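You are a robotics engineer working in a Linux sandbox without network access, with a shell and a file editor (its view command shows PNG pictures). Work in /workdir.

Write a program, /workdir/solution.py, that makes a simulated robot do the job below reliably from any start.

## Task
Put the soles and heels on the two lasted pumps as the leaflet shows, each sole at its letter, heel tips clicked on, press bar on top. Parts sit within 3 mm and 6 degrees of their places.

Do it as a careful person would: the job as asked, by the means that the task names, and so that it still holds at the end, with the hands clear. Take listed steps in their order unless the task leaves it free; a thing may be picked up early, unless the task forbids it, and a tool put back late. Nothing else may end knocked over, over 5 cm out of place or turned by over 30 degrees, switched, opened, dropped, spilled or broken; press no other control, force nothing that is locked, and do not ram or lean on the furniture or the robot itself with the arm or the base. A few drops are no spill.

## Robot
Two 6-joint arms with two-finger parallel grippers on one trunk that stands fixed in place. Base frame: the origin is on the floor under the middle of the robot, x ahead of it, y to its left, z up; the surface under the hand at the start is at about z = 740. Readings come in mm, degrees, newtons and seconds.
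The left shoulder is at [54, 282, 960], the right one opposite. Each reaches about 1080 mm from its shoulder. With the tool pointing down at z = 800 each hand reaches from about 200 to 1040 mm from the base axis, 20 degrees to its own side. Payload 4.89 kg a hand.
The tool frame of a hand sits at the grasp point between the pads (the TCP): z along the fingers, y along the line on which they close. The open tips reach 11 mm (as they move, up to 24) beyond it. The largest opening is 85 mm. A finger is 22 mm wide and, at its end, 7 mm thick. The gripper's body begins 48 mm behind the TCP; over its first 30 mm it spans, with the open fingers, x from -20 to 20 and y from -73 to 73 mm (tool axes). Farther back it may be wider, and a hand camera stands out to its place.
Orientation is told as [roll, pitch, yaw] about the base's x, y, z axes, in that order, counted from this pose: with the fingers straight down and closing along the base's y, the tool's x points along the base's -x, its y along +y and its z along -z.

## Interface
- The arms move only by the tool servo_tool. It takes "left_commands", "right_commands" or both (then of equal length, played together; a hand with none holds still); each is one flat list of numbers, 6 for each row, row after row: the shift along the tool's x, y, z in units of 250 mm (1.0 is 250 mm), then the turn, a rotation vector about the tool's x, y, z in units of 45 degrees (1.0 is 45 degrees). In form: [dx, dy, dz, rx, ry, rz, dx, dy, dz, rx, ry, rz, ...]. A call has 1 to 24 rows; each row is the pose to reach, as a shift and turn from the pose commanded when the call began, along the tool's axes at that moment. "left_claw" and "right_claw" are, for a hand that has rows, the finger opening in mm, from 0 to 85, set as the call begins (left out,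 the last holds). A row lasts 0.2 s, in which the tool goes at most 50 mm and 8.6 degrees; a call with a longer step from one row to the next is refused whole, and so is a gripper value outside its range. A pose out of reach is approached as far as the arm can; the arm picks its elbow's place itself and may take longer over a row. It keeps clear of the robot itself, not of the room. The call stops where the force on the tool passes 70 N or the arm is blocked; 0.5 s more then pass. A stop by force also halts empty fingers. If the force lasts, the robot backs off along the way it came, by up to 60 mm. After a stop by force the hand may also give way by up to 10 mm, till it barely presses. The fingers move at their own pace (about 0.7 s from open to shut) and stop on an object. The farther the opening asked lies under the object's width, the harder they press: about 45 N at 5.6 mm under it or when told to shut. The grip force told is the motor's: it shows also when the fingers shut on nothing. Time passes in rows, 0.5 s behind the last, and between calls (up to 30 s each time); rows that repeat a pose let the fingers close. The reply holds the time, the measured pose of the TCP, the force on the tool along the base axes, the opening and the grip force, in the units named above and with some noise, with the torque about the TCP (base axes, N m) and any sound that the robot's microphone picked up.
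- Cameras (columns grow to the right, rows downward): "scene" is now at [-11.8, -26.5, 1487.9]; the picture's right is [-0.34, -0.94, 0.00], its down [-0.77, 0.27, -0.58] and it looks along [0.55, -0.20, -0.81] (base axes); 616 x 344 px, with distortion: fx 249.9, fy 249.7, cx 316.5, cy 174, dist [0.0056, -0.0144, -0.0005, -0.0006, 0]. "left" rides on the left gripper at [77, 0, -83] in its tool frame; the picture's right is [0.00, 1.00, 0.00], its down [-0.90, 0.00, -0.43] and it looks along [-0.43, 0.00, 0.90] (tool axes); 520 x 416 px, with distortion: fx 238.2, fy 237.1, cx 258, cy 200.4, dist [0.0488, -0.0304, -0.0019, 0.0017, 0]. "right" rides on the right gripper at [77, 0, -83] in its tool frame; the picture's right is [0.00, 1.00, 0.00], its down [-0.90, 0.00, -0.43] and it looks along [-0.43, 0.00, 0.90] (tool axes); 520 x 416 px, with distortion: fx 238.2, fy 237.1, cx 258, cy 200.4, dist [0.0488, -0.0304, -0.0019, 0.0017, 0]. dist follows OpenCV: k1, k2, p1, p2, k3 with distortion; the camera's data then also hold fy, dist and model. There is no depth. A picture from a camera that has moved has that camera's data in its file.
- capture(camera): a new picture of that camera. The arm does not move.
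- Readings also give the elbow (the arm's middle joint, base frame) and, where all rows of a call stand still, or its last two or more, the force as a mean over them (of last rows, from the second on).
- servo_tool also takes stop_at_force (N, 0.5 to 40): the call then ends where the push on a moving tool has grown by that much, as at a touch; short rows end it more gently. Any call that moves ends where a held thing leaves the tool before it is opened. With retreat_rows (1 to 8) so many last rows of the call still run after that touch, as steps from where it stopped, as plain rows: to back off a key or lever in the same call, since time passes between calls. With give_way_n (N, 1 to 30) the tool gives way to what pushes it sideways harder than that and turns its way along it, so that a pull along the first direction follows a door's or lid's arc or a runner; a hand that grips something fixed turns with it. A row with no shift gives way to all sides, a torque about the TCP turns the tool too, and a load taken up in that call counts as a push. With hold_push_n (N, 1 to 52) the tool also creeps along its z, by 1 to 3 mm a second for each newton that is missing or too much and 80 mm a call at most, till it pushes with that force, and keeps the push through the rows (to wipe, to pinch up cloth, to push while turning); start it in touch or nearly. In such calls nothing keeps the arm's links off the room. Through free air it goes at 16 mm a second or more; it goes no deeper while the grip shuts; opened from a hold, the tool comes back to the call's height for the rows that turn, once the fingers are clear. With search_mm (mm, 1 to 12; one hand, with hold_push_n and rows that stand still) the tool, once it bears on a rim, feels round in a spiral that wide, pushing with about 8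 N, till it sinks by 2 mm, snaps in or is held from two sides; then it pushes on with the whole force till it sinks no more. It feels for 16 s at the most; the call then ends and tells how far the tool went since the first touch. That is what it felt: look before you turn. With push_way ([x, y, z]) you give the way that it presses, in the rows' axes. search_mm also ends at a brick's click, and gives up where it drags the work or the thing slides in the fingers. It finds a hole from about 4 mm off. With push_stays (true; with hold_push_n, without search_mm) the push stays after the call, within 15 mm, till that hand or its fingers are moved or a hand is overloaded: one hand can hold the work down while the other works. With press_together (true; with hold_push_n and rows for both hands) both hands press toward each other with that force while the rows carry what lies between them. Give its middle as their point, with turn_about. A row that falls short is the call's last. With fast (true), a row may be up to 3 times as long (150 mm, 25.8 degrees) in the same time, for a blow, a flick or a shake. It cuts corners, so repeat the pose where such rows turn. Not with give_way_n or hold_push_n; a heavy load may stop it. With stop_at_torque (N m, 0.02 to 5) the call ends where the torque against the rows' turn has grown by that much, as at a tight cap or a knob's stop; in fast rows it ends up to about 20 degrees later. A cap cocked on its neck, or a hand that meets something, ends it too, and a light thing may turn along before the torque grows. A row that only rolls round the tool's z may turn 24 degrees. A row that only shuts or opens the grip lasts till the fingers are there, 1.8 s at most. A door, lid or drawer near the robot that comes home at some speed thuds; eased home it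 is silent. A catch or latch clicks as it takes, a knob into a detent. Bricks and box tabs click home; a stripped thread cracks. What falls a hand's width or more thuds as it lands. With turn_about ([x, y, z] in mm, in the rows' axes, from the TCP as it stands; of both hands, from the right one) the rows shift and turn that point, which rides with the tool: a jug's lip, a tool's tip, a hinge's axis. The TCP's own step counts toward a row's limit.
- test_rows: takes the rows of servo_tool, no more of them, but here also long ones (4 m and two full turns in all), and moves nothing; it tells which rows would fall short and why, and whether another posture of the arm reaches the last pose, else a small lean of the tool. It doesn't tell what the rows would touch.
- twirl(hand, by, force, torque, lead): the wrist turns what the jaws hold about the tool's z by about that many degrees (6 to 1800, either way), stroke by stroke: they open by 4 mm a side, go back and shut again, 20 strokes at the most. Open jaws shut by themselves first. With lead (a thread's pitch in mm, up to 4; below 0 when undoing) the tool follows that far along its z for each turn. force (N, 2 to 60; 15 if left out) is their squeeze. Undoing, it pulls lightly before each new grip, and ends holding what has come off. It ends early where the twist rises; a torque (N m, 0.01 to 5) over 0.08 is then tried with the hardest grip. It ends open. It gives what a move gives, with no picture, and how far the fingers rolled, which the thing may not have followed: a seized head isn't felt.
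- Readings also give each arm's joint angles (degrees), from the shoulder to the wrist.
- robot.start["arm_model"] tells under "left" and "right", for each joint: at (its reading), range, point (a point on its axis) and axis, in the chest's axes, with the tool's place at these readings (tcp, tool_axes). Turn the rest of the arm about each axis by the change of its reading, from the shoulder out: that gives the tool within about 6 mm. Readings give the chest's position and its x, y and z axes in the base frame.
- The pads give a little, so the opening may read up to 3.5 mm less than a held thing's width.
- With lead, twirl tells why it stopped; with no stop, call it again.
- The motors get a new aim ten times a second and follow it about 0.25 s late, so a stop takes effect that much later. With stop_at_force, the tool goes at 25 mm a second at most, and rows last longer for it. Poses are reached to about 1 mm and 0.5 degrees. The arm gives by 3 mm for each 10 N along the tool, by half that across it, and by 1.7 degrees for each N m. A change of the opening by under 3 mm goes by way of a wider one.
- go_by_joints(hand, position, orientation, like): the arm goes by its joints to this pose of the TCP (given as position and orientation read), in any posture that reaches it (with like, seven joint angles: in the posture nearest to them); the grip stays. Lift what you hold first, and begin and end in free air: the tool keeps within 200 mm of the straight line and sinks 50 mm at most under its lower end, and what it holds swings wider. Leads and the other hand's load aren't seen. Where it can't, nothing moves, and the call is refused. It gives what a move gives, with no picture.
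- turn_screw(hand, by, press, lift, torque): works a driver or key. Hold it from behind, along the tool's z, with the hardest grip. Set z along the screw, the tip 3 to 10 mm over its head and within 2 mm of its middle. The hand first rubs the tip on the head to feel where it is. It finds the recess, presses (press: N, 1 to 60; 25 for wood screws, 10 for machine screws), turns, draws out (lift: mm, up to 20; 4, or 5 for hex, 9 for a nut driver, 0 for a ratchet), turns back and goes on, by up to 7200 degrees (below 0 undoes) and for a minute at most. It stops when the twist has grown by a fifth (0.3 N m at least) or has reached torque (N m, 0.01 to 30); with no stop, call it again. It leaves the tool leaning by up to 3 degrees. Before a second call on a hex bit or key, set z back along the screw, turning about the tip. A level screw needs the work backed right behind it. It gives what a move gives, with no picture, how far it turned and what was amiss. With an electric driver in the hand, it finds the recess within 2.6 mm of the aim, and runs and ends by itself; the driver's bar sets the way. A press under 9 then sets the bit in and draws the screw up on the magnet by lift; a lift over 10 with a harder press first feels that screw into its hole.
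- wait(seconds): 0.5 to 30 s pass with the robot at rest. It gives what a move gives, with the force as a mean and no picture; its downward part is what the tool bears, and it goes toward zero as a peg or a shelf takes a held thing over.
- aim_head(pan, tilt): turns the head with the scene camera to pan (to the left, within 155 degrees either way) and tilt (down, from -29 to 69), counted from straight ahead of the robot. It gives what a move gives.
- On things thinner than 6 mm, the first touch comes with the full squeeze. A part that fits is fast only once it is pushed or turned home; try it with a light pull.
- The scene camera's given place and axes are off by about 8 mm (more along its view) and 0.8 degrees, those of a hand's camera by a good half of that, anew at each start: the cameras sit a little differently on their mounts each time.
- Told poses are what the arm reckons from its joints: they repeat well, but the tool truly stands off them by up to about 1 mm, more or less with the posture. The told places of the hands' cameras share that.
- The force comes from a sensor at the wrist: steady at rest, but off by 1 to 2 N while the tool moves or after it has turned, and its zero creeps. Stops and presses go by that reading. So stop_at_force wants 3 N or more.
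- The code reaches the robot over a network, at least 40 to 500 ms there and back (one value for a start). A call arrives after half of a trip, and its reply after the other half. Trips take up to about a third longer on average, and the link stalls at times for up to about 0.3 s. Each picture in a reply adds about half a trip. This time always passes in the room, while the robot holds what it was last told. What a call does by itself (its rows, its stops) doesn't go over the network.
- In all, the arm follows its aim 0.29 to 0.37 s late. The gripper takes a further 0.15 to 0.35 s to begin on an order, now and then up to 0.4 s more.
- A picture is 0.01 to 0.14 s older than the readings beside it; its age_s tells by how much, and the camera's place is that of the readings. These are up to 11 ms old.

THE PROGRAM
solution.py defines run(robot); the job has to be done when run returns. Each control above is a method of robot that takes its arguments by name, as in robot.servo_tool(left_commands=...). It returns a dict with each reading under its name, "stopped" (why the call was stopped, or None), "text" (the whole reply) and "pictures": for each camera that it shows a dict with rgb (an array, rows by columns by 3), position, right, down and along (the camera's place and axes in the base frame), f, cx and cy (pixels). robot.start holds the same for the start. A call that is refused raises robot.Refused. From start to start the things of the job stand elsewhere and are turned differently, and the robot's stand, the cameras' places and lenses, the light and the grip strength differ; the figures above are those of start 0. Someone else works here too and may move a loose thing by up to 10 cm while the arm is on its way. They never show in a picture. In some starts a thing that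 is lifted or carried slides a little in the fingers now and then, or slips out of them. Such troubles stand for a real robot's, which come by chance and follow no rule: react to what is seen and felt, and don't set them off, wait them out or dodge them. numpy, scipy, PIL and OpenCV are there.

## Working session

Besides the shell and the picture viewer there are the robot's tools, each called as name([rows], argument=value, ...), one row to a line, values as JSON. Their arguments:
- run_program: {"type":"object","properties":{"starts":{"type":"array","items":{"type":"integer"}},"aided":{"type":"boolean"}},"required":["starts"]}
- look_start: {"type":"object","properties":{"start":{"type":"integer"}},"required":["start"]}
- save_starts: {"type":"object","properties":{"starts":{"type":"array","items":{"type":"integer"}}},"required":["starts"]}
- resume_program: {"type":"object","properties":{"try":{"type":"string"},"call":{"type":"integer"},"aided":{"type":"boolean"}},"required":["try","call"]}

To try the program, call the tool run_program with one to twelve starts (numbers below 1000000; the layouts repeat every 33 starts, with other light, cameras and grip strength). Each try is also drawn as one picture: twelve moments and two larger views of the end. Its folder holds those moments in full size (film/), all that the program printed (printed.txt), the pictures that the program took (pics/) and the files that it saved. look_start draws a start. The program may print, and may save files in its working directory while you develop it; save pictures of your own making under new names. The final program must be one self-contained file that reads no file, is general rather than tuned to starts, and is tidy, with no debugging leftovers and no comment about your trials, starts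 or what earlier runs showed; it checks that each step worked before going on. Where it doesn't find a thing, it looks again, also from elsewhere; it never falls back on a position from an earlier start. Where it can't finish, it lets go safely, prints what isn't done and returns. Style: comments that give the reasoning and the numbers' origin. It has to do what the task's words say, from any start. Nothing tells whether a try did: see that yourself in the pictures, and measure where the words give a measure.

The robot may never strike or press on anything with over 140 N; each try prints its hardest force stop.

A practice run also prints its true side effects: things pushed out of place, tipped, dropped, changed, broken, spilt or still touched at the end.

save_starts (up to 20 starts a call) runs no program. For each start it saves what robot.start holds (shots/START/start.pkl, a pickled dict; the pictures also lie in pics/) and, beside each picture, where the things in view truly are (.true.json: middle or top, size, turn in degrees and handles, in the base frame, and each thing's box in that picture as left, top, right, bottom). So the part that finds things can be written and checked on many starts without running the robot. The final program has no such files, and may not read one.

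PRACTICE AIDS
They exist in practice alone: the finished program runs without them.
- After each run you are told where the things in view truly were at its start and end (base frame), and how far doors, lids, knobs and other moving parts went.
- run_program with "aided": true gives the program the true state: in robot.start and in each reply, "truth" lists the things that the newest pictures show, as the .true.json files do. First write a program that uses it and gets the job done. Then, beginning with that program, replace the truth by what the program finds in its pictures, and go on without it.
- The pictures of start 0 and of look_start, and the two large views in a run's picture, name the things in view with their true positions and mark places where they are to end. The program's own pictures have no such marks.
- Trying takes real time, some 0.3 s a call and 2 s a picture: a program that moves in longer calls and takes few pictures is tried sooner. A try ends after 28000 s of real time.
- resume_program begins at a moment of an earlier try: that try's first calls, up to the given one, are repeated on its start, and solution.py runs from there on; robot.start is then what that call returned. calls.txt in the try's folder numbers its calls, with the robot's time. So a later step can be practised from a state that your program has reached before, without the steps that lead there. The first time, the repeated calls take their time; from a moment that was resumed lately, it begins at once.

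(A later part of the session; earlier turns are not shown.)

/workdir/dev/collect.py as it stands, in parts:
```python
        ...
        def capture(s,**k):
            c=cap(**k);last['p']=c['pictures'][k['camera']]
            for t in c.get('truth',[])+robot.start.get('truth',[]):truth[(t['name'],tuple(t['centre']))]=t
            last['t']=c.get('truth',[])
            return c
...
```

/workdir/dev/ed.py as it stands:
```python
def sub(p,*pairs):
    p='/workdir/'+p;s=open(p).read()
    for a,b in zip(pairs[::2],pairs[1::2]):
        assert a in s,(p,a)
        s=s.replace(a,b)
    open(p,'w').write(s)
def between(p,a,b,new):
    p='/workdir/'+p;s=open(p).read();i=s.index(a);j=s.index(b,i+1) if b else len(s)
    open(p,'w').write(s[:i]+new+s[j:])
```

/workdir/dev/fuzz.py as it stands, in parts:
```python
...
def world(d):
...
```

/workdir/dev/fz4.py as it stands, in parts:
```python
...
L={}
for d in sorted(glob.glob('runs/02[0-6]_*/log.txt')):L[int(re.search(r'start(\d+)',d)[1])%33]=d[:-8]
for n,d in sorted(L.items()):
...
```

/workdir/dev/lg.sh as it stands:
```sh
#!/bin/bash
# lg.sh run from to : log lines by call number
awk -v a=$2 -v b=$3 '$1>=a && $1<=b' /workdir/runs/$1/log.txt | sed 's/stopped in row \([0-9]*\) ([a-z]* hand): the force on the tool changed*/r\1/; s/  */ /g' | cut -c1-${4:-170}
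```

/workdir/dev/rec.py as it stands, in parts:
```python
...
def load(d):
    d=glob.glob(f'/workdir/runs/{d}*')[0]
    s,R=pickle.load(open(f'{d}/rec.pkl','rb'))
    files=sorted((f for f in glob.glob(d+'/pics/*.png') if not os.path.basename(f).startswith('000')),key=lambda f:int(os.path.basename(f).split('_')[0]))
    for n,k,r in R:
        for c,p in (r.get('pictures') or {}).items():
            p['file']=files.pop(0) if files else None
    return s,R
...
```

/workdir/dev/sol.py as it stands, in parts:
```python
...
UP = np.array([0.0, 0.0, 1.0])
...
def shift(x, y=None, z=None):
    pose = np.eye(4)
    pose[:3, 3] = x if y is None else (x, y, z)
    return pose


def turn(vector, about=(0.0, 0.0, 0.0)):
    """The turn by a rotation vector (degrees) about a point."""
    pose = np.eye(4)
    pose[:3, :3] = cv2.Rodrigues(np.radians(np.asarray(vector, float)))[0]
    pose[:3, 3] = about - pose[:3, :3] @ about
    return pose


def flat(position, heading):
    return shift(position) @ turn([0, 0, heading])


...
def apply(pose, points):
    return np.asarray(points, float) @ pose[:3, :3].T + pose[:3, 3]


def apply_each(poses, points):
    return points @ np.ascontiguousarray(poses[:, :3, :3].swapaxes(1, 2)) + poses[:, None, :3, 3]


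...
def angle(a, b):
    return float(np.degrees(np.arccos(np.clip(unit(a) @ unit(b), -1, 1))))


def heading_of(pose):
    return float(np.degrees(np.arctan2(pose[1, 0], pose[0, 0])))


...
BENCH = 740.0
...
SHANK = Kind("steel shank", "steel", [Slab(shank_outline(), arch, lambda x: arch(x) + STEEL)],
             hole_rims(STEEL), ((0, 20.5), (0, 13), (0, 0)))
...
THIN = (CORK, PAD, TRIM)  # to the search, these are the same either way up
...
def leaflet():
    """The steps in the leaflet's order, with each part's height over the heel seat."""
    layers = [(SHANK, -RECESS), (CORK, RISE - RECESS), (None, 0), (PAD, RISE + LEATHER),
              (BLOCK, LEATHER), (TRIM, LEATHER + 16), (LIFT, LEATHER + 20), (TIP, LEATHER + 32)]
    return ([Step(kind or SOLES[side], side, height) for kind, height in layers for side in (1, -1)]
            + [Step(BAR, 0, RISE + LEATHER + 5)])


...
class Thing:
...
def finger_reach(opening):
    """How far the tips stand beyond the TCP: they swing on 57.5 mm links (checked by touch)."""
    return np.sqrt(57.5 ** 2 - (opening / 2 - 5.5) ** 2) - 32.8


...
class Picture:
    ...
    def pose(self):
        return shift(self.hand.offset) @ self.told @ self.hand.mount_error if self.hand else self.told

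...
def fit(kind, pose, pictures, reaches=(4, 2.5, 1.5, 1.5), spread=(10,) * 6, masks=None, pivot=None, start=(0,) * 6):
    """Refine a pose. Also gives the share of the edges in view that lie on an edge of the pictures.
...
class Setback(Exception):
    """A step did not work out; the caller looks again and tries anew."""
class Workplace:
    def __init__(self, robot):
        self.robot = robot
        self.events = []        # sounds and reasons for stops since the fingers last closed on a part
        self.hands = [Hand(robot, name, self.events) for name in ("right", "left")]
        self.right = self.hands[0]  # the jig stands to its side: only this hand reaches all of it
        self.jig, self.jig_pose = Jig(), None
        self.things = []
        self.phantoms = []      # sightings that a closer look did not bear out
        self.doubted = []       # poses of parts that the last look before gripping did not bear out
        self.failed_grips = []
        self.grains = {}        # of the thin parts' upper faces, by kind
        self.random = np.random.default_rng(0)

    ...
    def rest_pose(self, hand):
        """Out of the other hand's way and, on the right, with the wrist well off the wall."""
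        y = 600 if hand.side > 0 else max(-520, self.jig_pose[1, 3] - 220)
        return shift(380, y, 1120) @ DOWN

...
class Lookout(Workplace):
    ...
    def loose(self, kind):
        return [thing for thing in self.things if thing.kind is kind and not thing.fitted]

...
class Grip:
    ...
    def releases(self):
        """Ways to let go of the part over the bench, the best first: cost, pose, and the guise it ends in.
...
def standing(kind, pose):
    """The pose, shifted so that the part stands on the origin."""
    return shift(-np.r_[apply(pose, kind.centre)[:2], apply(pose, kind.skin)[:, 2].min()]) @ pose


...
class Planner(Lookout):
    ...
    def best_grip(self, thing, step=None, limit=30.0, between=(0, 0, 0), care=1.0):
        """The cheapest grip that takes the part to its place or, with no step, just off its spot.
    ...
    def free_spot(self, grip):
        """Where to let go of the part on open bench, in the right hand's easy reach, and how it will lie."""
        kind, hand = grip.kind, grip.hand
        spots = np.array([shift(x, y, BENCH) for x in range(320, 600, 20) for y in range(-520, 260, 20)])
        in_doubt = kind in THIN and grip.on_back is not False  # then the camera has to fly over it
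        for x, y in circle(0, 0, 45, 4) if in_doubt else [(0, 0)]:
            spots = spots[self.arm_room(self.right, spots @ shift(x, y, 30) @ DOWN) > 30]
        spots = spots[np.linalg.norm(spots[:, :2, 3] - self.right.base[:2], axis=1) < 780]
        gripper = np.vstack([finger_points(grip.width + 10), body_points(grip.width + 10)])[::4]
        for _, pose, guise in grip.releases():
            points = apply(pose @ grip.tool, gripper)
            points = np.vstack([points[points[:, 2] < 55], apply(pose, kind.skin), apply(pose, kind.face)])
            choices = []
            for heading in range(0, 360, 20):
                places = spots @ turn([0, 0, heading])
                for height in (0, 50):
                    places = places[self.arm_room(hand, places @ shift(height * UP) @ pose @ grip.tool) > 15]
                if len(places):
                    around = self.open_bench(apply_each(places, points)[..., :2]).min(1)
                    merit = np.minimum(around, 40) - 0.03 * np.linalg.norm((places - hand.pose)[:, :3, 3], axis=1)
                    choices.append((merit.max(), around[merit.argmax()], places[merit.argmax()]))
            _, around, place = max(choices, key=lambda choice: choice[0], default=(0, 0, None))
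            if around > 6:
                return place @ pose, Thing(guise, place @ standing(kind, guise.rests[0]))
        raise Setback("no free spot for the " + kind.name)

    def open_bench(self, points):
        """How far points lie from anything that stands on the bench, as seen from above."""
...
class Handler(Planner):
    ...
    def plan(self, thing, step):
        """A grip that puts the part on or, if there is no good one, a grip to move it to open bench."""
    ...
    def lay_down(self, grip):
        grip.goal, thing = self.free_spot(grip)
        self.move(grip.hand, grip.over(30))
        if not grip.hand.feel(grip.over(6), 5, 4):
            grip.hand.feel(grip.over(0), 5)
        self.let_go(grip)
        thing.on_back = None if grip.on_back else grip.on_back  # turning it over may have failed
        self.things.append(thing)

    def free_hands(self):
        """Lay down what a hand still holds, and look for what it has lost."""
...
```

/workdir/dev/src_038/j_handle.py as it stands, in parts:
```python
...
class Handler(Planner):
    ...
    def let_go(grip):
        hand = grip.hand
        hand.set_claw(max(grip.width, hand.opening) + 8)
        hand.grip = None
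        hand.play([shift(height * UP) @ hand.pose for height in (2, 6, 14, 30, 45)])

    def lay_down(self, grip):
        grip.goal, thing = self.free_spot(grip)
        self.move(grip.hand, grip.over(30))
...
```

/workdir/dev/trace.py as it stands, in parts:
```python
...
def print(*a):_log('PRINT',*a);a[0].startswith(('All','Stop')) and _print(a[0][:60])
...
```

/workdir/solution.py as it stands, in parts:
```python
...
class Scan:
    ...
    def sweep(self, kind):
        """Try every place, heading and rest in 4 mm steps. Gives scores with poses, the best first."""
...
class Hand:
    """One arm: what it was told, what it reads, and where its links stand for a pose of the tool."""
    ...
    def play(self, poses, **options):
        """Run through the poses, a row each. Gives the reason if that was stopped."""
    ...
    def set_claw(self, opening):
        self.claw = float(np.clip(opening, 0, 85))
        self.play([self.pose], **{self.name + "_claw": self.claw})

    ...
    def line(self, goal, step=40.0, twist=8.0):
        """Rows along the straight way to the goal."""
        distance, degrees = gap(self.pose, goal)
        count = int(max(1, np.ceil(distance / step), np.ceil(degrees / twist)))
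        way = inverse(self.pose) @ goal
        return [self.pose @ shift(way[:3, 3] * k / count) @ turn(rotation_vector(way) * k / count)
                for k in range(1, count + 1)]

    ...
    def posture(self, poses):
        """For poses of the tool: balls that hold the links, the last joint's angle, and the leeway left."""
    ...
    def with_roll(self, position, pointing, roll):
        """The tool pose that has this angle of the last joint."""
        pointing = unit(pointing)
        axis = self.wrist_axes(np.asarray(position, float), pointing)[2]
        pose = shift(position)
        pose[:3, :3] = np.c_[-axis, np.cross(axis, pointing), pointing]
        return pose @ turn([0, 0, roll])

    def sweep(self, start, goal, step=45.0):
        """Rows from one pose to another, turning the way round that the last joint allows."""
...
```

View /workdir/dev/a.png

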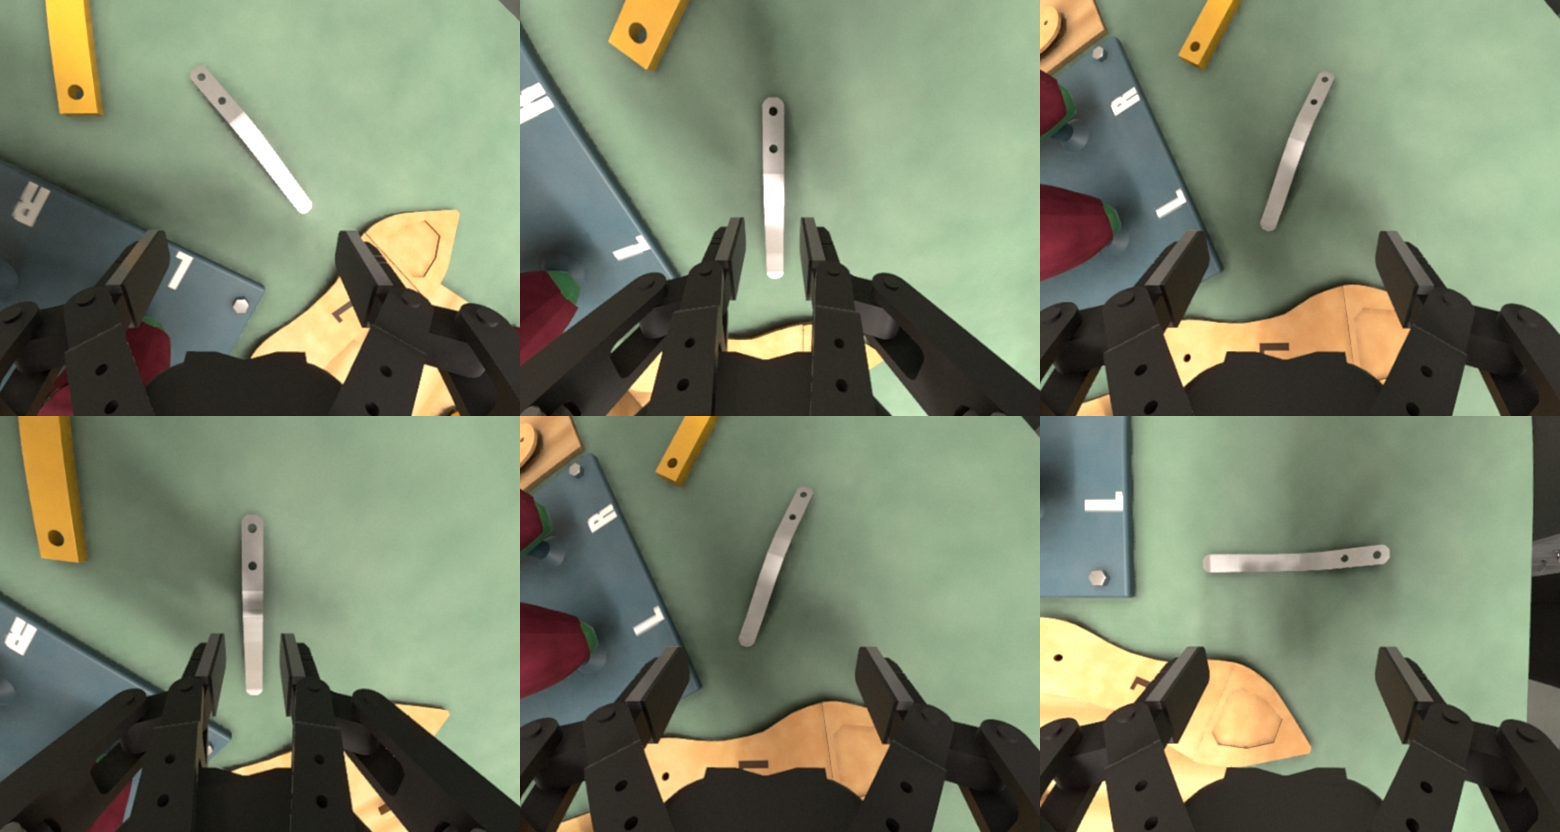

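```bash
cd /workdir; cat dev/fuzz.py | head -30; cat > dev/l1.py <<'E'
import sys;sys.path.insert(0,'dev')
from fuzz import *
import json
world('runs/037_start344')
def ray(n,u,v,z):
    c=json.load(open(f'runs/038_start377/pics/{n}_right.json'));f=c.get('f',c.get('fx'))
    d=np.array(c['along'])+np.array(c['right'])*(u-c['cx'])/f+np.array(c['down'])*(v-c['cy'])/f;p=np.array(c['position'])
    return p+d*(z-p[2])/d[2]
a=ray(121,253,130,752);b=ray(121,254,275,745);h=np.degrees(np.arctan2(*(b-a)[1::-1]));print(a,b,h)
P=[]
for n in (115,117,121):
    c=json.load(open(f'runs/038_start377/pics/{n}_right.json'));c['rgb']=cv2.imread(f'runs/038_start377/pics/{n}_right.png')[...,::-1].copy();c.setdefault('f',c.get('fx'));P.append(Picture(c))
for g in (SHANK,SHANK.guises[-1]):
    r=g.rests[0];T=flat([a[0],a[1],BENCH-apply(r,SHANK.skin)[:,2].min()],h)@r
    for p in P[:2]:
        q,s=fit(g,T,[p],(8,6,4,2.5,1.5));print(g is SHANK,round(s,2),heading_of(q),angle(q[:3,2],UP))
W.things.remove(max(W.loose(SHANK),key=lambda t:t.centre[1]))
s=leaflet()[0];r=SHANK.rests[0]
for dh in (0,-10,10,-20,20,40,90,180):
    t=Thing(SHANK,flat([a[0],a[1],BENCH-apply(r,SHANK.skin)[:,2].min()],h+dh)@r);W.things.append(t)
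    g=W.best_grip(t,s);p=W.plan(t,s);print(dh,g and round(g.cost,1),p.cost,p.goal is not None)
    W.things.remove(t)
E
OMP_NUM_THREADS=1 timeout 300 python dev/l1.py
```

```text
"""Displace parts of logged surveys at random and see whether the planner has an answer."""
import sys,re,glob;sys.path.insert(0,'dev')
from why import *
K={k.name:k for k in STOCK};W=state('022_start148',211)
def world(d):
    l=next(l for l in open(d+'/log.txt') if ' survey ' in l);W.things=[]
    for name,x,y,z,h,t in re.findall(r'([a-z]+ [a-z]+) [\d.]+\((\S+) (\S+) (\S+)\)h(\S+) t(\d+)',l):
        c=np.array([x,y,z],float)
        if name=='jig plate':W.jig_pose=shift(587.3,c[1],835);W.things.append(Thing(PLATE,W.jig_pose));continue
        k=BOARDS[1 if c[1]>W.jig_pose[1,3] else -1] if name=='parts board' else K[name]
        h=float(h)%180-180*(float(h)%180>90) if name=='parts board' else float(h)
        P=flat([0,0,0],h)@turn([0,min(float(t),20)*(k.radius>60),0]);P[:3,3]=c-apply(P,k.centre);W.things.append(Thing(k,P))
    for h in W.hands:h.pose=W.rest_pose(h);h.grip=None;h.opening=85
def drop(k,xy,heading):
    P=flat([0,0,0],heading)@turn([0,20.5 if k is SHANK else 11 if k in SOLES.values() else 0,0])
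    P[:3,3]=np.r_[xy-apply(P,k.centre)[:2],740-apply(P,k.skin)[:,2].min()];pts=np.vstack([k.skin,k.face,k.face-[0,0,1.5]])
    for z in(0,6,8):
        if W.distance(apply(shift(0,0,z+1.2)@P,pts)).min()>0:return shift(0,0,z)@P
@functools.lru_cache(None)
def cover(k):return np.vstack([slab.face_points(0.65, 0) for slab in k.slabs])
def tumble(k,xy,heading):
    """let it down onto whatever is there: lowest centre of mass by descent from level"""
    half=k.radius+15;g=np.mgrid[-half:half:1.5,-half:half:1.5].transpose(1,2,0)+xy;H=np.full(g.shape[:2],740.)
    for t in W.things:
        if t.fitted or np.any(t.low[:2]>xy+half) or np.any(t.high[:2]<xy-half):continue
        p=apply(t.pose,cover(t.kind));i=np.round((p[:,:2]-xy+half)/1.5).astype(int);ok=np.all((i>=0)&(i<len(H)),1)
        np.maximum.at(H,(i[ok,0],i[ok,1]),p[ok,2])
    u=k.body.face_points(2.5,0);u[:,2]=k.body.bottom(u[:,0]);com=u.mean(0)+[0,0,1.5];u=np.vstack([u,k.body.edges(1.5)[1][:,0]])-com
    def at(a):
        R=turn([0,0,heading])@turn([a[0],a[1],0]);p=apply(R,u);i=np.clip(np.round((p[:,:2]+half)/1.5).astype(int),0,len(H)-1)
[ 403.1 -165.4  752. ] [444.5 -56.  745. ] 69.26627603324147
True 0.76 74.93630913699046 28.3489335613107
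True 0.78 58.24304398403171 42.2917122544842
False 0.92 68.79749796293848 163.75266291498534
False 0.99 69.56756295155054 166.43448656072445
0 4.3 4.326894912719727 True
-10 4.3 4.326894912719727 True
10 4.3 4.326894912719727 True
-20 4.8 4.816706349049173 True
20 4.3 4.326894912719727 True
40 4.3 4.326894912719727 True
90 4.3 4.326894912719727 True
180 16.1 16.11775804519653 True
```

```bash
cd /workdir; cat > dev/l2.py <<'E'
import sys;sys.path.insert(0,'dev')
from fuzz import *
world('runs/037_start344')
W.things.remove(max(W.loose(SHANK),key=lambda t:t.centre[1]))
s=leaflet()[0];B=SHANK.guises[-1];r=B.rests[0]
def show(t):
    W.things.append(t);g=W.plan(t,s);W.things.remove(t)
    if not g:print(None);return
    g.hand.pose=shift(0,0,50)@t.pose@g.tool
    try:p,n=W.free_spot(g);res=(n.guise is n.kind,n.centre.round(),round(heading_of(n.pose)),'tilt %.0f'%angle(p[:3,2],UP))
    except Setback as e:res=e
    print('%s c%.1f'%(g.hand.name,g.cost),apply(g.tool,[0,0,finger_reach(g.width)]),g.tool[:3,2].round(2),[round(float(c),1) for c,_,_ in g.releases()],res)
    g.hand.pose=W.rest_pose(g.hand)
if __name__=='__main__':
  for pitch in (13,14.5,16):
    r=turn([180,0,0])@turn([0,pitch,0])
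    for h in (69,0,140,-140,-70):
        print(pitch,h,end=' ');show(Thing(B,flat([403,-165,BENCH-apply(r,SHANK.skin)[:,2].min()],h)@r))
E
OMP_NUM_THREADS=1 timeout 500 python dev/l2.py; sed -n 165,196p runs/038_start377/calls.txt | tr '\n' ';'
```

```text
13 69 right c15.5 [48.3  0.   9.6] [-0.3  0.   0.9] [15.0] (False, array([ 400., -100.,  750.]), 20, 'tilt 160')
13 0 left c6.8 [ 0.4 -0.  -1.6] [0.6 0.  0.8] [3.0, 4.0, 4.8, 5.5, 15.0] (True, array([340.,  80., 753.]), -100, 'tilt 56')
13 140 right c15.5 [48.3  0.   9.6] [-0.3  0.   0.9] [15.0] (False, array([ 360., -120.,  750.]), 20, 'tilt 160')
13 -140 right c13.1 [ 0.4  0.4 -3. ] [ 0.6 -0.1  0.8] [3.0, 4.0, 4.8, 5.5, 15.0] (True, array([380., -80., 753.]), 120, 'tilt 56')
13 -70 right c6.8 [ 0.4 -0.  -1.6] [0.6 0.  0.8] [3.0, 4.0, 4.8, 5.5, 15.0] (True, array([ 400., -460.,  753.]), -100, 'tilt 56')
14.5 69 right c15.4 [48.3  0.   9.6] [-0.3  0.   0.9] [15.0] (False, array([ 400., -100.,  750.]), 20, 'tilt 160')
14.5 0 left c8.9 [ 0.4 -0.  -2.7] [0.6 0.  0.8] [3.0, 4.0, 4.8, 5.5, 15.0] (True, array([340.,  80., 753.]), -100, 'tilt 56')
14.5 140 right c15.4 [48.3  0.   9.6] [-0.3  0.   0.9] [15.0] (False, array([ 360., -120.,  750.]), 20, 'tilt 160')
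14.5 -140 right c16.6 [ 0.4  0.5 -3.9] [ 0.6 -0.1  0.8] [4.0, 4.8, 5.5, 15.0] (True, array([ 380., -100.,  753.]), 120, 'tilt 68')
14.5 -70 right c8.9 [ 0.4 -0.  -2.7] [0.6 0.  0.8] [3.0, 4.0, 4.8, 5.5, 15.0] (True, array([ 400., -460.,  753.]), -100, 'tilt 56')
16 69 right c15.4 [48.3  0.   9.6] [-0.3  0.   0.9] [15.0] (False, array([ 400., -100.,  750.]), 20, 'tilt 160')
16 0 left c9.0 [ 0.4 -0.  -2.7] [0.6 0.  0.8] [3.0, 4.0, 4.8, 5.5, 15.0] (True, array([340.,  80., 753.]), -100, 'tilt 56')
16 140 right c15.4 [48.3  0.   9.6] [-0.3  0.   0.9] [15.0] (False, array([ 360., -120.,  750.]), 20, 'tilt 160')
16 -140 right c17.5 [ 0.4  0.5 -3.9] [ 0.6 -0.1  0.8] [4.0, 4.8, 5.5, 15.0] (True, array([ 380., -100.,  753.]), 120, 'tilt 68')
16 -70 right c9.0 [ 0.4 -0.  -2.7] [0.6 0.  0.8] [3.0, 4.0, 4.8, 5.5, 15.0] (True, array([ 400., -460.,  753.]), -100, 'tilt 56')
165 412.1 s capture;166 414.9 s servo_tool;167 416.8 s servo_tool;168 418.4 s servo_tool;169 420.7 s servo_tool;170 422.0 s servo_tool;171 424.0 s servo_tool;172 425.7 s servo_tool;173 427.1 s servo_tool;174 428.8 s servo_tool;175 438.4 s servo_tool;176 440.3 s servo_tool;177 440.4 s capture;178 442.7 s servo_tool;179 442.8 s capture;180 452.9 s servo_tool;181 454.5 s servo_tool;182 454.6 s capture;183 457.4 s servo_tool;184 459.1 s servo_tool;185 460.7 s servo_tool;186 462.8 s servo_tool;187 464.4 s servo_tool;188 466.6 s servo_tool;189 468.1 s servo_tool;190 469.5 s servo_tool;191 471.2 s servo_tool;192 481.0 s servo_tool;193 483.0 s servo_tool;194 483.1 s capture;195 485.3 s servo_tool;196 485.4 s capture;
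```

```bash
cd /workdir; cp dev/sol.py dev/sol_old.py; python - <<'E'
import sys;sys.path.insert(0,'dev')
from ed import *
between('src/i_grip.py','''                if len(places):
                    around = self.open_bench''','''        raise Setback("no free spot for the "''','''                if not len(places):
                    continue
                around = self.open_bench(apply_each(places, points)[..., :2]).min(1)
                merits = np.minimum(around, 40) - 0.03 * np.linalg.norm((places - hand.pose)[:, :3, 3], axis=1)
                # If a part has to be moved once more, the way that it pointed didn't suit the arms.
                merits -= 40 * sum(max(np.cos(np.radians(heading - heading_of(old.pose))), 0)
                                   for old in self.laid_down if old.kind is kind)
                choices += zip(merits[around > 6], places[around > 6])
            if choices:
                place = max(choices, key=lambda choice: choice[0])[1]
                return place @ pose, Thing(guise, place @ standing(kind, guise.rests[0]))
''')
sub('src/g_world.py','''        self.failed_grips = []
''','''        self.failed_grips = []
        self.laid_down = []     # parts, as they were laid down on the bench
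''')
sub('src/j_handle.py','''turning it over may have failed
        self.things.append(thing)
''','''turning it over may have failed
        self.things.append(thing)
        self.laid_down.append(thing)
''')
E
./build.sh; cat > dev/l3.py <<'E'
"""Drop each kind in each guise on open bench; follow the plans (as modelled) and count the moves before it goes on."""
import sys;sys.path.insert(0,'dev')
if sys.argv[1]=='old':import sol_old;sys.modules['sol']=sol_old
from fuzz import *
L={}
for d in sorted(glob.glob('runs/02[0-6]_*/log.txt')):L[int(re.search(r'start(\d+)',d)[1])%33]=d[:-8]
L=sorted(L.items());t0=time.time()
for seed in range(int(sys.argv[2]),10**6):
    if time.time()-t0>float(sys.argv[3]):break
    rng=np.random.default_rng(seed);n,d=L[rng.integers(len(L))];world(d);W.laid_down=[];W.random=np.random.default_rng(0)
    steps=leaflet();i=int(rng.choice([0,0,1,1,2,3,4,4,5,5,6,7,8,10,12,14,15,16]));s=steps[i];k=s.kind
    for q in steps[:i+1]:
        if W.loose(q.kind):W.things.remove(max(W.loose(q.kind),key=lambda t:q.side*t.centre[1]))
        if q is not s:x=Thing(q.kind,W.jig_pose@q.places[0]);x.fitted=True;W.things.append(x)
    gi=int(rng.integers(len(k.guises))) if rng.random()<.4 else len(k.guises)-1;g=k.guises[gi];back=bool(k in THIN and rng.random()<.8)
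    for _ in range(300):
        P=flat([rng.uniform(300,620),W.jig_pose[1,3]+rng.uniform(-400,400),BENCH],rng.uniform(0,360))@standing(k,g.rests[0])
        if W.open_bench(apply(P,k.skin)[None,:,:2]).min()>8:break
    else:continue
    t=Thing(g,P);t.on_back=back if k in THIN else None;way=[];end='LOOP'
    for m in range(7):
        W.things.append(t);p=W.plan(t,None if t.on_back else s);W.things.remove(t)
        if not p:end='NOGRIP';break
        if p.goal is not None:end='ok';way.append('c%.0f'%p.cost);break
        p.hand.pose=shift(0,0,50)@t.pose@p.tool
        try:pose,t=W.free_spot(p)
        except Setback:end='NOSPOT';break
        finally:p.hand.pose=W.rest_pose(p.hand)
        if k in THIN:t.on_back=bool(p.on_back and pose[2,2]>.99)
        W.laid_down.append(t);way.append('%s%.0f>g%d%s(%.0f,%.0f)h%.0f'%(p.hand.name[0],p.cost,k.guises.index(t.guise),'b'*bool(t.on_back),*t.centre[:2],heading_of(t.pose)))
    print(seed,n,k.name.replace(' ','_'),f'g{gi}'+'b'*back,end,m,*way,flush=True)
E
(OMP_NUM_THREADS=1 timeout 570 python dev/l3.py old 0 500 > /tmp/old.txt 2>&1 &); OMP_NUM_THREADS=1 timeout 570 python dev/l3.py new 0 500 > /tmp/new.txt 2>&1; for f in old new; do echo $f; awk '{print $5,$6}' /tmp/$f.txt | sort | uniq -c; awk '$5!="ok" || $6>2' /tmp/$f.txt | cut -c1-220; done
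```

```text
old
      4 LOOP 6
      1 NOGRIP 0
     16 ok 0
     57 ok 1
      7 ok 2
      2 ok 3
      1 ok 4
1 16 right_outsole g1 NOGRIP 0
19 19 left_outsole g1 LOOP 6 r15>g1(400,-520)h80 r15>g1(400,-520)h80 r15>g1(400,-520)h80 r15>g1(400,-520)h80 r15>g1(400,-520)h80 r15>g1(400,-520)h80 r15>g1(400,-520)h80
22 25 left_outsole g1 ok 4 r15>g1(400,-460)h120 r15>g1(420,-500)h100 r15>g1(420,-520)h-80 r11>g0(400,-460)h-100 c1
33 29 left_outsole g1 ok 3 r15>g1(360,-200)h80 r15>g1(360,-240)h100 r12>g0(380,-300)h-100 c1
34 3 steel_shank g3 LOOP 6 r15>g3(380,-100)h0 r15>g3(380,-100)h0 r15>g3(380,-100)h0 r15>g3(380,-100)h0 r15>g3(380,-100)h0 r15>g3(380,-100)h0 r15>g3(380,-100)h0
49 2 left_outsole g1 ok 3 r15>g1(420,-180)h0 r15>g1(360,-160)h-120 r11>g0(420,-80)h-60 c1
61 14 left_outsole g1 LOOP 6 r17>g1(400,-460)h120 r15>g1(420,-500)h120 r15>g1(420,-500)h120 r15>g1(420,-500)h120 r15>g1(420,-500)h120 r15>g1(420,-500)h120 r15>g1(420,-500)h120
68 16 right_outsole g1 LOOP 6 r15>g1(400,-520)h20 r15>g1(400,-520)h20 r15>g1(400,-520)h20 r15>g1(400,-520)h20 r15>g1(400,-520)h20 r15>g1(400,-520)h20 r15>g1(400,-520)h20
new
      2 NOGRIP 0
     19 ok 0
     79 ok 1
      8 ok 2
      6 ok 3
      2 ok 4
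1 16 right_outsole g1 NOGRIP 0
19 19 left_outsole g1 ok 3 r15>g1(400,-520)h80 r15>g1(380,-80)h-40 r11>g0(360,180)h160 c1
22 25 left_outsole g1 ok 3 r15>g1(400,-460)h120 r15>g1(420,-500)h-80 r11>g0(440,220)h20 c1
33 29 left_outsole g1 ok 3 r15>g1(360,-200)h80 r15>g1(360,-240)h-100 r11>g0(380,200)h160 c1
34 3 steel_shank g3 ok 3 r15>g3(380,-100)h0 r15>g3(380,-100)h120 r9>g0(420,40)h-100 c4
49 2 left_outsole g1 ok 3 r15>g1(420,-180)h0 r15>g1(360,-160)h-120 r11>g0(400,-80)h100 c1
61 14 left_outsole g1 ok 4 r17>g1(400,-460)h120 r15>g1(420,-500)h-60 r15>g1(400,-500)h-140 r11>g0(380,-40)h20 c1
68 16 right_outsole g1 ok 3 r15>g1(400,-520)h20 r15>g1(340,-220)h-100 r11>g0(340,-80)h120 c1
88 17 steel_shank g3 ok 4 r16>g3(400,-380)h-120 r15>g3(400,-340)h20 r15>g3(440,20)h140 r10>g0(340,180)h-40 c4
90 21 left_outsole g1 NOGRIP 0
```

```bash
cd /workdir; sed -e 's/for seed in range(int(sys.argv\[2\]),10\*\*6):/for seed in (1,90):/' -e "s/if not p:end='NOGRIP';break/if not p:W.things.append(t);h=W.hindrance(t);print(t.centre-W.jig_pose[:3,3],heading_of(t.pose),h and h.kind.name,W.best_stroke(t)[2:]);end='NOGRIP';break/" dev/l3.py > dev/l4.py; OMP_NUM_THREADS=1 timeout 400 python dev/l4.py new 0 300; bash dev/lg.sh 037_start351 173 196 | cut -c1-170; cat dev/rec.py
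```

```text
[-111.4 -378.   -83.9] -88.73528087706961 None (None, None)
1 16 right_outsole g1 NOGRIP 0
[-154.3 -399.7  -83.9] 47.37404952517841 None (None, None)
90 21 left_outsole g1 NOGRIP 0
173 LAY_DOWN
173 spot (413.0 107.4 766.5)(30.6 36.0 -169.3) tilt 31
175 play r 7 stop_at_f=5 off(0.4 0.1 -0.1) F(0.2 -0.2 0.0) w 1.9 part(-2.4 -2.3 4.9)(0.1 -0.2 -0.1)
176 play r 4 stop_at_f=5 off(0.1 -0.1 0.2) F(0.4 0.2 -0.4) w 1.9 part(-0.1 -0.0 0.0)(-0.4 0.1 -0.2)
177 play r 1 claw 10 off(0.0 0.0 0.0) F(0.1 0.1 -0.4) w 9.9 part(-0.1 -0.0 0.0)(-0.4 0.1 -0.2)
183 close r steel shank 0.95(357 67 747)h151 t90 
183 pick r c3.0 tip(-8.0 5.5 1.0) z(0.00 1.00 -0.00) x(-1.0 0.0 0.0) w2/18 drop None out(0 0 8)
184 play r 1 claw 18 off(0.0 0.1 0.2) F(-3.6 4.7 -0.8) w 17.5 
187 play r 10 stop_at_f=6 off(0.3 -0.1 -0.2) F(0.8 -0.4 0.2) w 17.5 
188 play r 5 stop_at_f=6 off(0.3 0.0 0.3) F(-0.2 0.1 0.0) w 17.5 
189 play r 1 claw 0 off(0.0 0.0 0.0) F(-0.4 0.1 0.5) w 1.9 
190 LAY_DOWN
190 spot (413.0 107.4 766.5)(30.6 36.0 -169.3) tilt 31
192 play r 6 stop_at_f=5 off(0.3 -0.2 0.3) F(0.2 0.5 0.0) w 1.9 part(-2.5 -2.2 5.3)(-0.2 0.2 0.2)
193 play r 5 stop_at_f=5 off(-0.7 0.2 -0.7) F(0.2 -0.4 0.1) w 1.9 part(1.1 -0.1 -0.4)(0.2 -0.2 -0.4)
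194 play r 1 claw 10 off(0.0 0.1 0.0) F(0.1 -0.2 -0.1) w 9.9 part(1.1 -0.2 -0.4)(0.2 -0.2 -0.4)
import sys,pickle,glob,os,numpy as np,cv2
from PIL import Image
def load(d):
    d=glob.glob(f'/workdir/runs/{d}*')[0]
    s,R=pickle.load(open(f'{d}/rec.pkl','rb'))
    files=sorted((f for f in glob.glob(d+'/pics/*.png') if not os.path.basename(f).startswith('000')),key=lambda f:int(os.path.basename(f).split('_')[0]))
    for n,k,r in R:
        for c,p in (r.get('pictures') or {}).items():
            p['file']=files.pop(0) if files else None
    return s,R
def rgb(r):
    for p in (r.get('pictures') or {}).values():
        if p.get('rgb') is None:p['rgb']=np.array(Image.open(p['file']).convert('RGB'))
    return r
def img(R,i):return list(rgb(R[i][2])['pictures'].values())[0]['rgb']
if __name__=='__main__':
    s,R=load(sys.argv[1])
    for i in range(int(sys.argv[2]),min(int(sys.argv[3]),len(R))):
        n,k,r=R[i]
        print(i+1,n,{a:(len(b)//6,np.round(np.array(b[-6:])*([250]*3+[45]*3),1).tolist()) if 'commands' in a else b for a,b in k.items()})
        if len(sys.argv)>4:print('   ',' | '.join(l for l in r['text'].split('\n') if not l.startswith(('left_','chest','head','truth','t:'))if sys.argv[4]=='r')or' | '.join(l for l in r['text'].split('\n') if not l.startswith(('right_','chest','head','truth','t:'))))
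```

```bash
cd /workdir; cat src/*.py > solution.py; cat >> solution.py <<'E'


def run(robot):
    h = Hand(robot, "right", [])
    h.set_claw(10)
    out = h.pose @ shift(0, 0, -16)
    h.play(h.line(out, 4) + [shift(z * UP) @ out for z in (2, 6, 14, 30, 45)])
    h.play(h.sweep(h.pose, h.with_roll(h.pose[:3, 3] + [0, 0, 120], -UP, h.posture(h.pose)[1])))
    print([t for t in robot.capture(camera="right")["truth"] if "shank" in t["name"]])
E
```

```text
(no output)
```

resume_program(try="037_start351", call=142, aided=true)

```text
start 351: the program ran to its end; ended at 315 s after 4 calls; force stops 0; side effects: none; picture: runs/039_start351/film.png
truly, at the start (base frame, mm): steel shank middle [551.0, -279.0, 762.0], turned 158.0 degrees; cork filler middle [693.0, 69.0, 755.0], turned -90.0 degrees; left outsole middle [642.0, -8.0, 774.0], turned -90.0 degrees; grip pad middle [771.0, 69.0, 756.0], turned -90.0 degrees; heel block middle [368.0, 3.0, 748.0], turned -11.0 degrees; heel trim middle [601.0, 147.0, 756.0], turned -90.0 degrees; heel lift middle [622.0, 229.0, 746.0], turned -145.0 degrees; steel shank middle [490.0, -679.0, 752.0], turned 96.0 degrees; cork filler middle [788.0, -513.0, 755.0], turned -88.0 degrees; right outsole middle [395.0, -176.0, 748.0], turned -11.0 degrees; grip pad middle [866.0, -510.0, 756.0], turned -88.0 degrees; heel block middle [455.0, -470.0, 748.0], turned -89.0 degrees; heel trim middle [699.0, -594.0, 756.0], turned -88.0 degrees; heel lift middle [633.0, -478.0, 752.0], turned 122.0 degrees; press bar middle [481.0, -220.0, 758.0], turned -90.0 degrees; heel tip middle [769.0, 147.0, 758.0], turned -90.0 degrees
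truly, at the end (base frame, mm): steel shank middle [637.0, -164.0, 850.0], turned -90.0 degrees; cork filler middle [693.0, 69.0, 755.0], turned -90.0 degrees; left outsole middle [642.0, -8.0, 774.0], turned -90.0 degrees; grip pad middle [771.0, 69.0, 756.0], turned -90.0 degrees; heel block middle [368.0, 3.0, 748.0], turned -11.0 degrees; heel trim middle [601.0, 147.0, 756.0], turned -90.0 degrees; heel lift middle [622.0, 229.0, 746.0], turned -145.0 degrees; steel shank middle [360.0, 61.0, 747.0], turned 87.0 degrees; cork filler middle [788.0, -513.0, 755.0], turned -88.0 degrees; right outsole middle [395.0, -176.0, 748.0], turned -11.0 degrees; grip pad middle [866.0, -510.0, 756.0], turned -88.0 degrees; heel block middle [455.0, -470.0, 748.0], turned -89.0 degrees; heel trim middle [699.0, -594.0, 756.0], turned -88.0 degrees; heel lift middle [633.0, -478.0, 752.0], turned 122.0 degrees; press bar middle [481.0, -220.0, 758.0], turned -90.0 degrees; heel tip middle [769.0, 147.0, 758.0], turned -90.0 degrees
[{'name': 'steel shank', 'centre': [637.0, -164.0, 850.0], 'size': [14.0, 142.0, 36.0], 'yaw': -90.0, 'tilt': 0, 'foot_top_z': [832.0, 868.0]}, {'name': 'steel shank', 'centre': [360.0, 61.0, 747.0], 'size': [14.0, 142.0, 36.0], 'yaw': 87.0, 'tilt': 90, 'foot_top_z': [740.0, 754.0]}]
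```

resume_program(try="037_start351", call=159, aided=true)

```text
start 351: the program ran to its end; ended at 350 s after 4 calls; force stops 0; side effects: none; picture: runs/040_start351/film.png
truly, at the start (base frame, mm): steel shank middle [551.0, -279.0, 762.0], turned 158.0 degrees; cork filler middle [693.0, 69.0, 755.0], turned -90.0 degrees; left outsole middle [642.0, -8.0, 774.0], turned -90.0 degrees; grip pad middle [771.0, 69.0, 756.0], turned -90.0 degrees; heel block middle [368.0, 3.0, 748.0], turned -11.0 degrees; heel trim middle [601.0, 147.0, 756.0], turned -90.0 degrees; heel lift middle [622.0, 229.0, 746.0], turned -145.0 degrees; steel shank middle [490.0, -679.0, 752.0], turned 96.0 degrees; cork filler middle [788.0, -513.0, 755.0], turned -88.0 degrees; right outsole middle [395.0, -176.0, 748.0], turned -11.0 degrees; grip pad middle [866.0, -510.0, 756.0], turned -88.0 degrees; heel block middle [455.0, -470.0, 748.0], turned -89.0 degrees; heel trim middle [699.0, -594.0, 756.0], turned -88.0 degrees; heel lift middle [633.0, -478.0, 752.0], turned 122.0 degrees; press bar middle [481.0, -220.0, 758.0], turned -90.0 degrees; heel tip middle [769.0, 147.0, 758.0], turned -90.0 degrees
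truly, at the end (base frame, mm): steel shank middle [637.0, -164.0, 850.0], turned -90.0 degrees; cork filler middle [693.0, 69.0, 755.0], turned -90.0 degrees; left outsole middle [642.0, -8.0, 774.0], turned -90.0 degrees; grip pad middle [771.0, 69.0, 756.0], turned -90.0 degrees; heel block middle [368.0, 3.0, 748.0], turned -11.0 degrees; heel trim middle [601.0, 147.0, 756.0], turned -90.0 degrees; heel lift middle [622.0, 229.0, 746.0], turned -145.0 degrees; steel shank middle [358.0, 62.0, 747.0], turned 78.0 degrees; right outsole middle [395.0, -176.0, 748.0], turned -11.0 degrees; heel block middle [455.0, -470.0, 748.0], turned -89.0 degrees; heel trim middle [699.0, -594.0, 756.0], turned -88.0 degrees; heel lift middle [633.0, -478.0, 752.0], turned 122.0 degrees; press bar middle [481.0, -220.0, 758.0], turned -90.0 degrees; heel tip middle [769.0, 147.0, 758.0], turned -90.0 degrees; brown polish tin middle [513.0, 300.0, 751.0], turned -90.0 degrees; parts board middle [643.0, 65.0, 765.0], turned -90.0 degrees
[{'name': 'steel shank', 'centre': [637.0, -164.0, 850.0], 'size': [14.0, 142.0, 36.0], 'yaw': -90.0, 'tilt': 0, 'foot_top_z': [832.0, 868.0]}, {'name': 'steel shank', 'centre': [358.0, 62.0, 747.0], 'size': [14.0, 142.0, 36.0], 'yaw': 78.0, 'tilt': 90, 'foot_top_z': [740.0, 754.0]}]
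```

resume_program(try="037_start351", call=176, aided=true)

```text
start 351: the program ran to its end; ended at 386 s after 4 calls; force stops 0; side effects: none; picture: runs/041_start351/film.png
truly, at the start (base frame, mm): steel shank middle [551.0, -279.0, 762.0], turned 158.0 degrees; cork filler middle [693.0, 69.0, 755.0], turned -90.0 degrees; left outsole middle [642.0, -8.0, 774.0], turned -90.0 degrees; grip pad middle [771.0, 69.0, 756.0], turned -90.0 degrees; heel block middle [368.0, 3.0, 748.0], turned -11.0 degrees; heel trim middle [601.0, 147.0, 756.0], turned -90.0 degrees; heel lift middle [622.0, 229.0, 746.0], turned -145.0 degrees; steel shank middle [490.0, -679.0, 752.0], turned 96.0 degrees; cork filler middle [788.0, -513.0, 755.0], turned -88.0 degrees; right outsole middle [395.0, -176.0, 748.0], turned -11.0 degrees; grip pad middle [866.0, -510.0, 756.0], turned -88.0 degrees; heel block middle [455.0, -470.0, 748.0], turned -89.0 degrees; heel trim middle [699.0, -594.0, 756.0], turned -88.0 degrees; heel lift middle [633.0, -478.0, 752.0], turned 122.0 degrees; press bar middle [481.0, -220.0, 758.0], turned -90.0 degrees; heel tip middle [769.0, 147.0, 758.0], turned -90.0 degrees
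truly, at the end (base frame, mm): steel shank middle [637.0, -164.0, 850.0], turned -90.0 degrees; cork filler middle [693.0, 69.0, 755.0], turned -90.0 degrees; left outsole middle [642.0, -8.0, 774.0], turned -90.0 degrees; grip pad middle [771.0, 69.0, 756.0], turned -90.0 degrees; heel block middle [368.0, 3.0, 748.0], turned -11.0 degrees; heel trim middle [601.0, 147.0, 756.0], turned -90.0 degrees; heel lift middle [622.0, 229.0, 746.0], turned -145.0 degrees; steel shank middle [358.0, 102.0, 752.0], turned 96.0 degrees; cork filler middle [788.0, -513.0, 755.0], turned -88.0 degrees; right outsole middle [395.0, -176.0, 748.0], turned -11.0 degrees; heel lift middle [633.0, -478.0, 752.0], turned 122.0 degrees; press bar middle [481.0, -220.0, 758.0], turned -90.0 degrees; heel tip middle [769.0, 147.0, 758.0], turned -90.0 degrees; brown polish tin middle [513.0, 300.0, 751.0], turned -90.0 degrees; suede block middle [603.0, 300.0, 753.0], turned -90.0 degrees; parts board middle [643.0, 65.0, 765.0], turned -90.0 degrees
[{'name': 'steel shank', 'centre': [637.0, -164.0, 850.0], 'size': [14.0, 142.0, 36.0], 'yaw': -90.0, 'tilt': 0, 'foot_top_z': [832.0, 868.0]}, {'name': 'steel shank', 'centre': [358.0, 102.0, 752.0], 'size': [14.0, 142.0, 36.0], 'yaw': 96.0, 'tilt': 21, 'foot_top_z': [711.0, 794.0]}]
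```

```bash
cd /workdir; python - <<'E'
import sys;sys.path.insert(0,'dev')
from ed import *
sub('src/j_handle.py','''        hand.grip = None
        hand.play([shift(height * UP) @ hand.pose for height in (2, 6, 14, 30, 45)])
''','''        hand.grip = None
        if abs(hand.pose[2, 1]) > 0.7:  # one finger is under the part, and would tip it over on the way up
            hand.play(hand.line(hand.pose @ shift(0, 0, -grip.bite - 4), 4))
        hand.play([shift(height * UP) @ hand.pose for height in (2, 6, 14, 30, 45)])
''')
E
./build.sh
cat runs/02[2-9]_*/log.txt runs/03*/log.txt | grep PRINT | sed 's/^[0-9]* PRINT //; s/^[a-z ]* on pump [LR]: //; s/^press bar: //; s/row [0-9]*/row/; s/\(steel shank\|cork filler\|left outsole\|right outsole\|grip pad\|heel block\|heel trim\|heel lift\|heel tip\|press bar\)/X/g' | cut -c1-130 | sort | uniq -c | sort -rn | head -30
python - <<'E'
import glob,re,collections,numpy as np
S=collections.defaultdict(list)
for f in glob.glob('runs/02[356]_*/log.txt')+glob.glob('runs/03*/log.txt'):
    for l in open(f):
        w=l.split()
        if len(w)>2 and w[1]=='STEP':k=w[3]
        if len(w)>2 and w[1]=='sight':S[k].append(float(w[2].split('/')[0]))
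for k,v in S.items():print(k,len(v),np.percentile(v,[0,1,5,50]).round(2))
E
```

```text
     80 the fingers can't get at the X
     80 dropped
     72 All parts are on.
     68 the fingers did not close on the X as they should
     37 the X is not where it was seen
     31 the right hand did not get there: stopped in row (right hand): the held thing left the tool; the commanded pose is now the measure
     31 the fingers met something over the X
     25 the X slipped out
     18 no X is to be seen
     18 flip X
     16 the X doesn't go on
     13 the X couldn't be gripped where it lay, and has been slid out
     10 the X seems to have been moved
     10 Nothing shows which face of the X is up; it is used as it lies.
      9 no clear way for the right hand
      9 it may lie the wrong way up, but turning it hasn't helped
      8 the right hand can't get a view
      8 it doesn't sit right, and has to come off again
      7 the X is not to be made out in the fingers
      6 Stopped: no success with the X on pump L. Not done: X on pump L, X on pump R, X on pump L, X on pump R, X on pump L, X on pump R, 
      6 Stopped: experiment over. Not done: X on pump L, X on pump R, X on pump L, X on pump R, X on pump L, X on pump R, X on pump L, X o
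      5 the right hand did not get there: it fell short
      5 the left hand did not get there: stopped in row (left hand): the held thing left the tool; the commanded pose is now the measured 
      5 Stopped: no success with the X on pump R. Not done: X on pump R, X on pump L, X on pump R, X on pump L, X on pump R, X on pump L, 
      4 the X couldn't be gripped where it lay, and has been pushed out
      3 the X has slid too far in the fingers
      2 the X is not at its place
      1 there was no room to grip the X; it has been pushed out
      1 the left hand did not get there: it fell short
      1 set X 0.98(345 153 742)h-102 t1 120 0 [180]
shank 448 [0.61 0.64 0.7  0.89]
filler 291 [0.67 0.73 0.79 0.92]
outsole 415 [0.51 0.57 0.88 0.96]
pad 356 [0.63 0.66 0.7  0.84]
block 397 [0.5  0.61 0.66 0.75]
trim 387 [0.71 0.75 0.79 0.91]
lift 385 [0.83 0.86 0.89 0.95]
tip 261 [0.53 0.59 0.64 0.81]
bar 198 [0.59 0.63 0.81 0.91]
```

```bash
cd /workdir; grep -c "no clear way\|can't get a view" runs/0[23]*/log.txt | grep -v ":0"; grep "no clear way\|can't get a view" runs/02[2-9]*/log.txt runs/03*/log.txt | cut -c6-120; grep "doesn't go on\|made out" runs/02[2-9]*/log.txt runs/03*/log.txt | cut -c6-110; cat runs/02[78]_*/printed.txt runs/038*/printed.txt | grep -c "no clear\|get a view"
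```

```text
runs/024_start133/log.txt:1
runs/024_start159/log.txt:5
runs/031_start328/log.txt:8
runs/036_start325/log.txt:1
runs/036_start331/log.txt:2
024_start133/log.txt:220 PRINT no clear way for the right hand
024_start159/log.txt:156 PRINT no clear way for the right hand
024_start159/log.txt:156 PRINT no clear way for the right hand
024_start159/log.txt:156 PRINT no clear way for the right hand
024_start159/log.txt:156 PRINT no clear way for the right hand
024_start159/log.txt:156 PRINT no clear way for the right hand
031_start328/log.txt:546 PRINT cork filler on pump R: the right hand can't get a view
031_start328/log.txt:546 PRINT cork filler on pump R: the right hand can't get a view
031_start328/log.txt:546 PRINT cork filler on pump R: the right hand can't get a view
031_start328/log.txt:546 PRINT cork filler on pump R: the right hand can't get a view
031_start328/log.txt:546 PRINT cork filler on pump R: the right hand can't get a view
031_start328/log.txt:546 PRINT cork filler on pump R: the right hand can't get a view
031_start328/log.txt:546 PRINT cork filler on pump R: the right hand can't get a view
031_start328/log.txt:546 PRINT cork filler on pump R: the right hand can't get a view
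036_start325/log.txt:1362 PRINT heel lift on pump R: no clear way for the right hand
036_start331/log.txt:357 PRINT cork filler on pump R: no clear way for the right hand
036_start331/log.txt:377 PRINT cork filler on pump R: no clear way for the right hand
022_start143/log.txt:251 PRINT right outsole on pump R: the right outsole is not to be made out in the fi
022_start159/log.txt:383 PRINT heel block on pump R: the heel block is not to be made out in the fingers
023_start172/log.txt:646 PRINT press bar: the press bar is not to be made out in the fingers
032_start339/log.txt:634 PRINT grip pad on pump L: the grip pad doesn't go on
032_start339/log.txt:2838 PRINT grip pad on pump L: the grip pad is not to be made out in the fingers
036_start328/log.txt:287 PRINT left outsole on pump L: the left outsole is not to be made out in the fing
036_start331/log.txt:581 PRINT grip pad on pump L: the grip pad doesn't go on
036_start331/log.txt:617 PRINT grip pad on pump L: the grip pad doesn't go on
036_start331/log.txt:653 PRINT grip pad on pump L: the grip pad doesn't go on
036_start331/log.txt:689 PRINT grip pad on pump L: the grip pad doesn't go on
036_start331/log.txt:725 PRINT grip pad on pump L: the grip pad doesn't go on
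036_start331/log.txt:761 PRINT grip pad on pump L: the grip pad doesn't go on
036_start331/log.txt:797 PRINT grip pad on pump L: the grip pad doesn't go on
036_start331/log.txt:833 PRINT grip pad on pump L: the grip pad doesn't go on
036_start331/log.txt:869 PRINT grip pad on pump L: the grip pad doesn't go on
036_start331/log.txt:905 PRINT grip pad on pump L: the grip pad doesn't go on
036_start331/log.txt:941 PRINT grip pad on pump L: the grip pad doesn't go on
036_start331/log.txt:977 PRINT grip pad on pump L: the grip pad doesn't go on
036_start331/log.txt:1013 PRINT grip pad on pump L: the grip pad doesn't go on
036_start331/log.txt:1049 PRINT grip pad on pump L: the grip pad doesn't go on
036_start331/log.txt:1085 PRINT grip pad on pump L: the grip pad doesn't go on
037_start340/log.txt:689 PRINT press bar: the press bar is not to be made out in the fingers
037_start343/log.txt:256 PRINT right outsole on pump R: the right outsole is not to be made out in the fi
0
```

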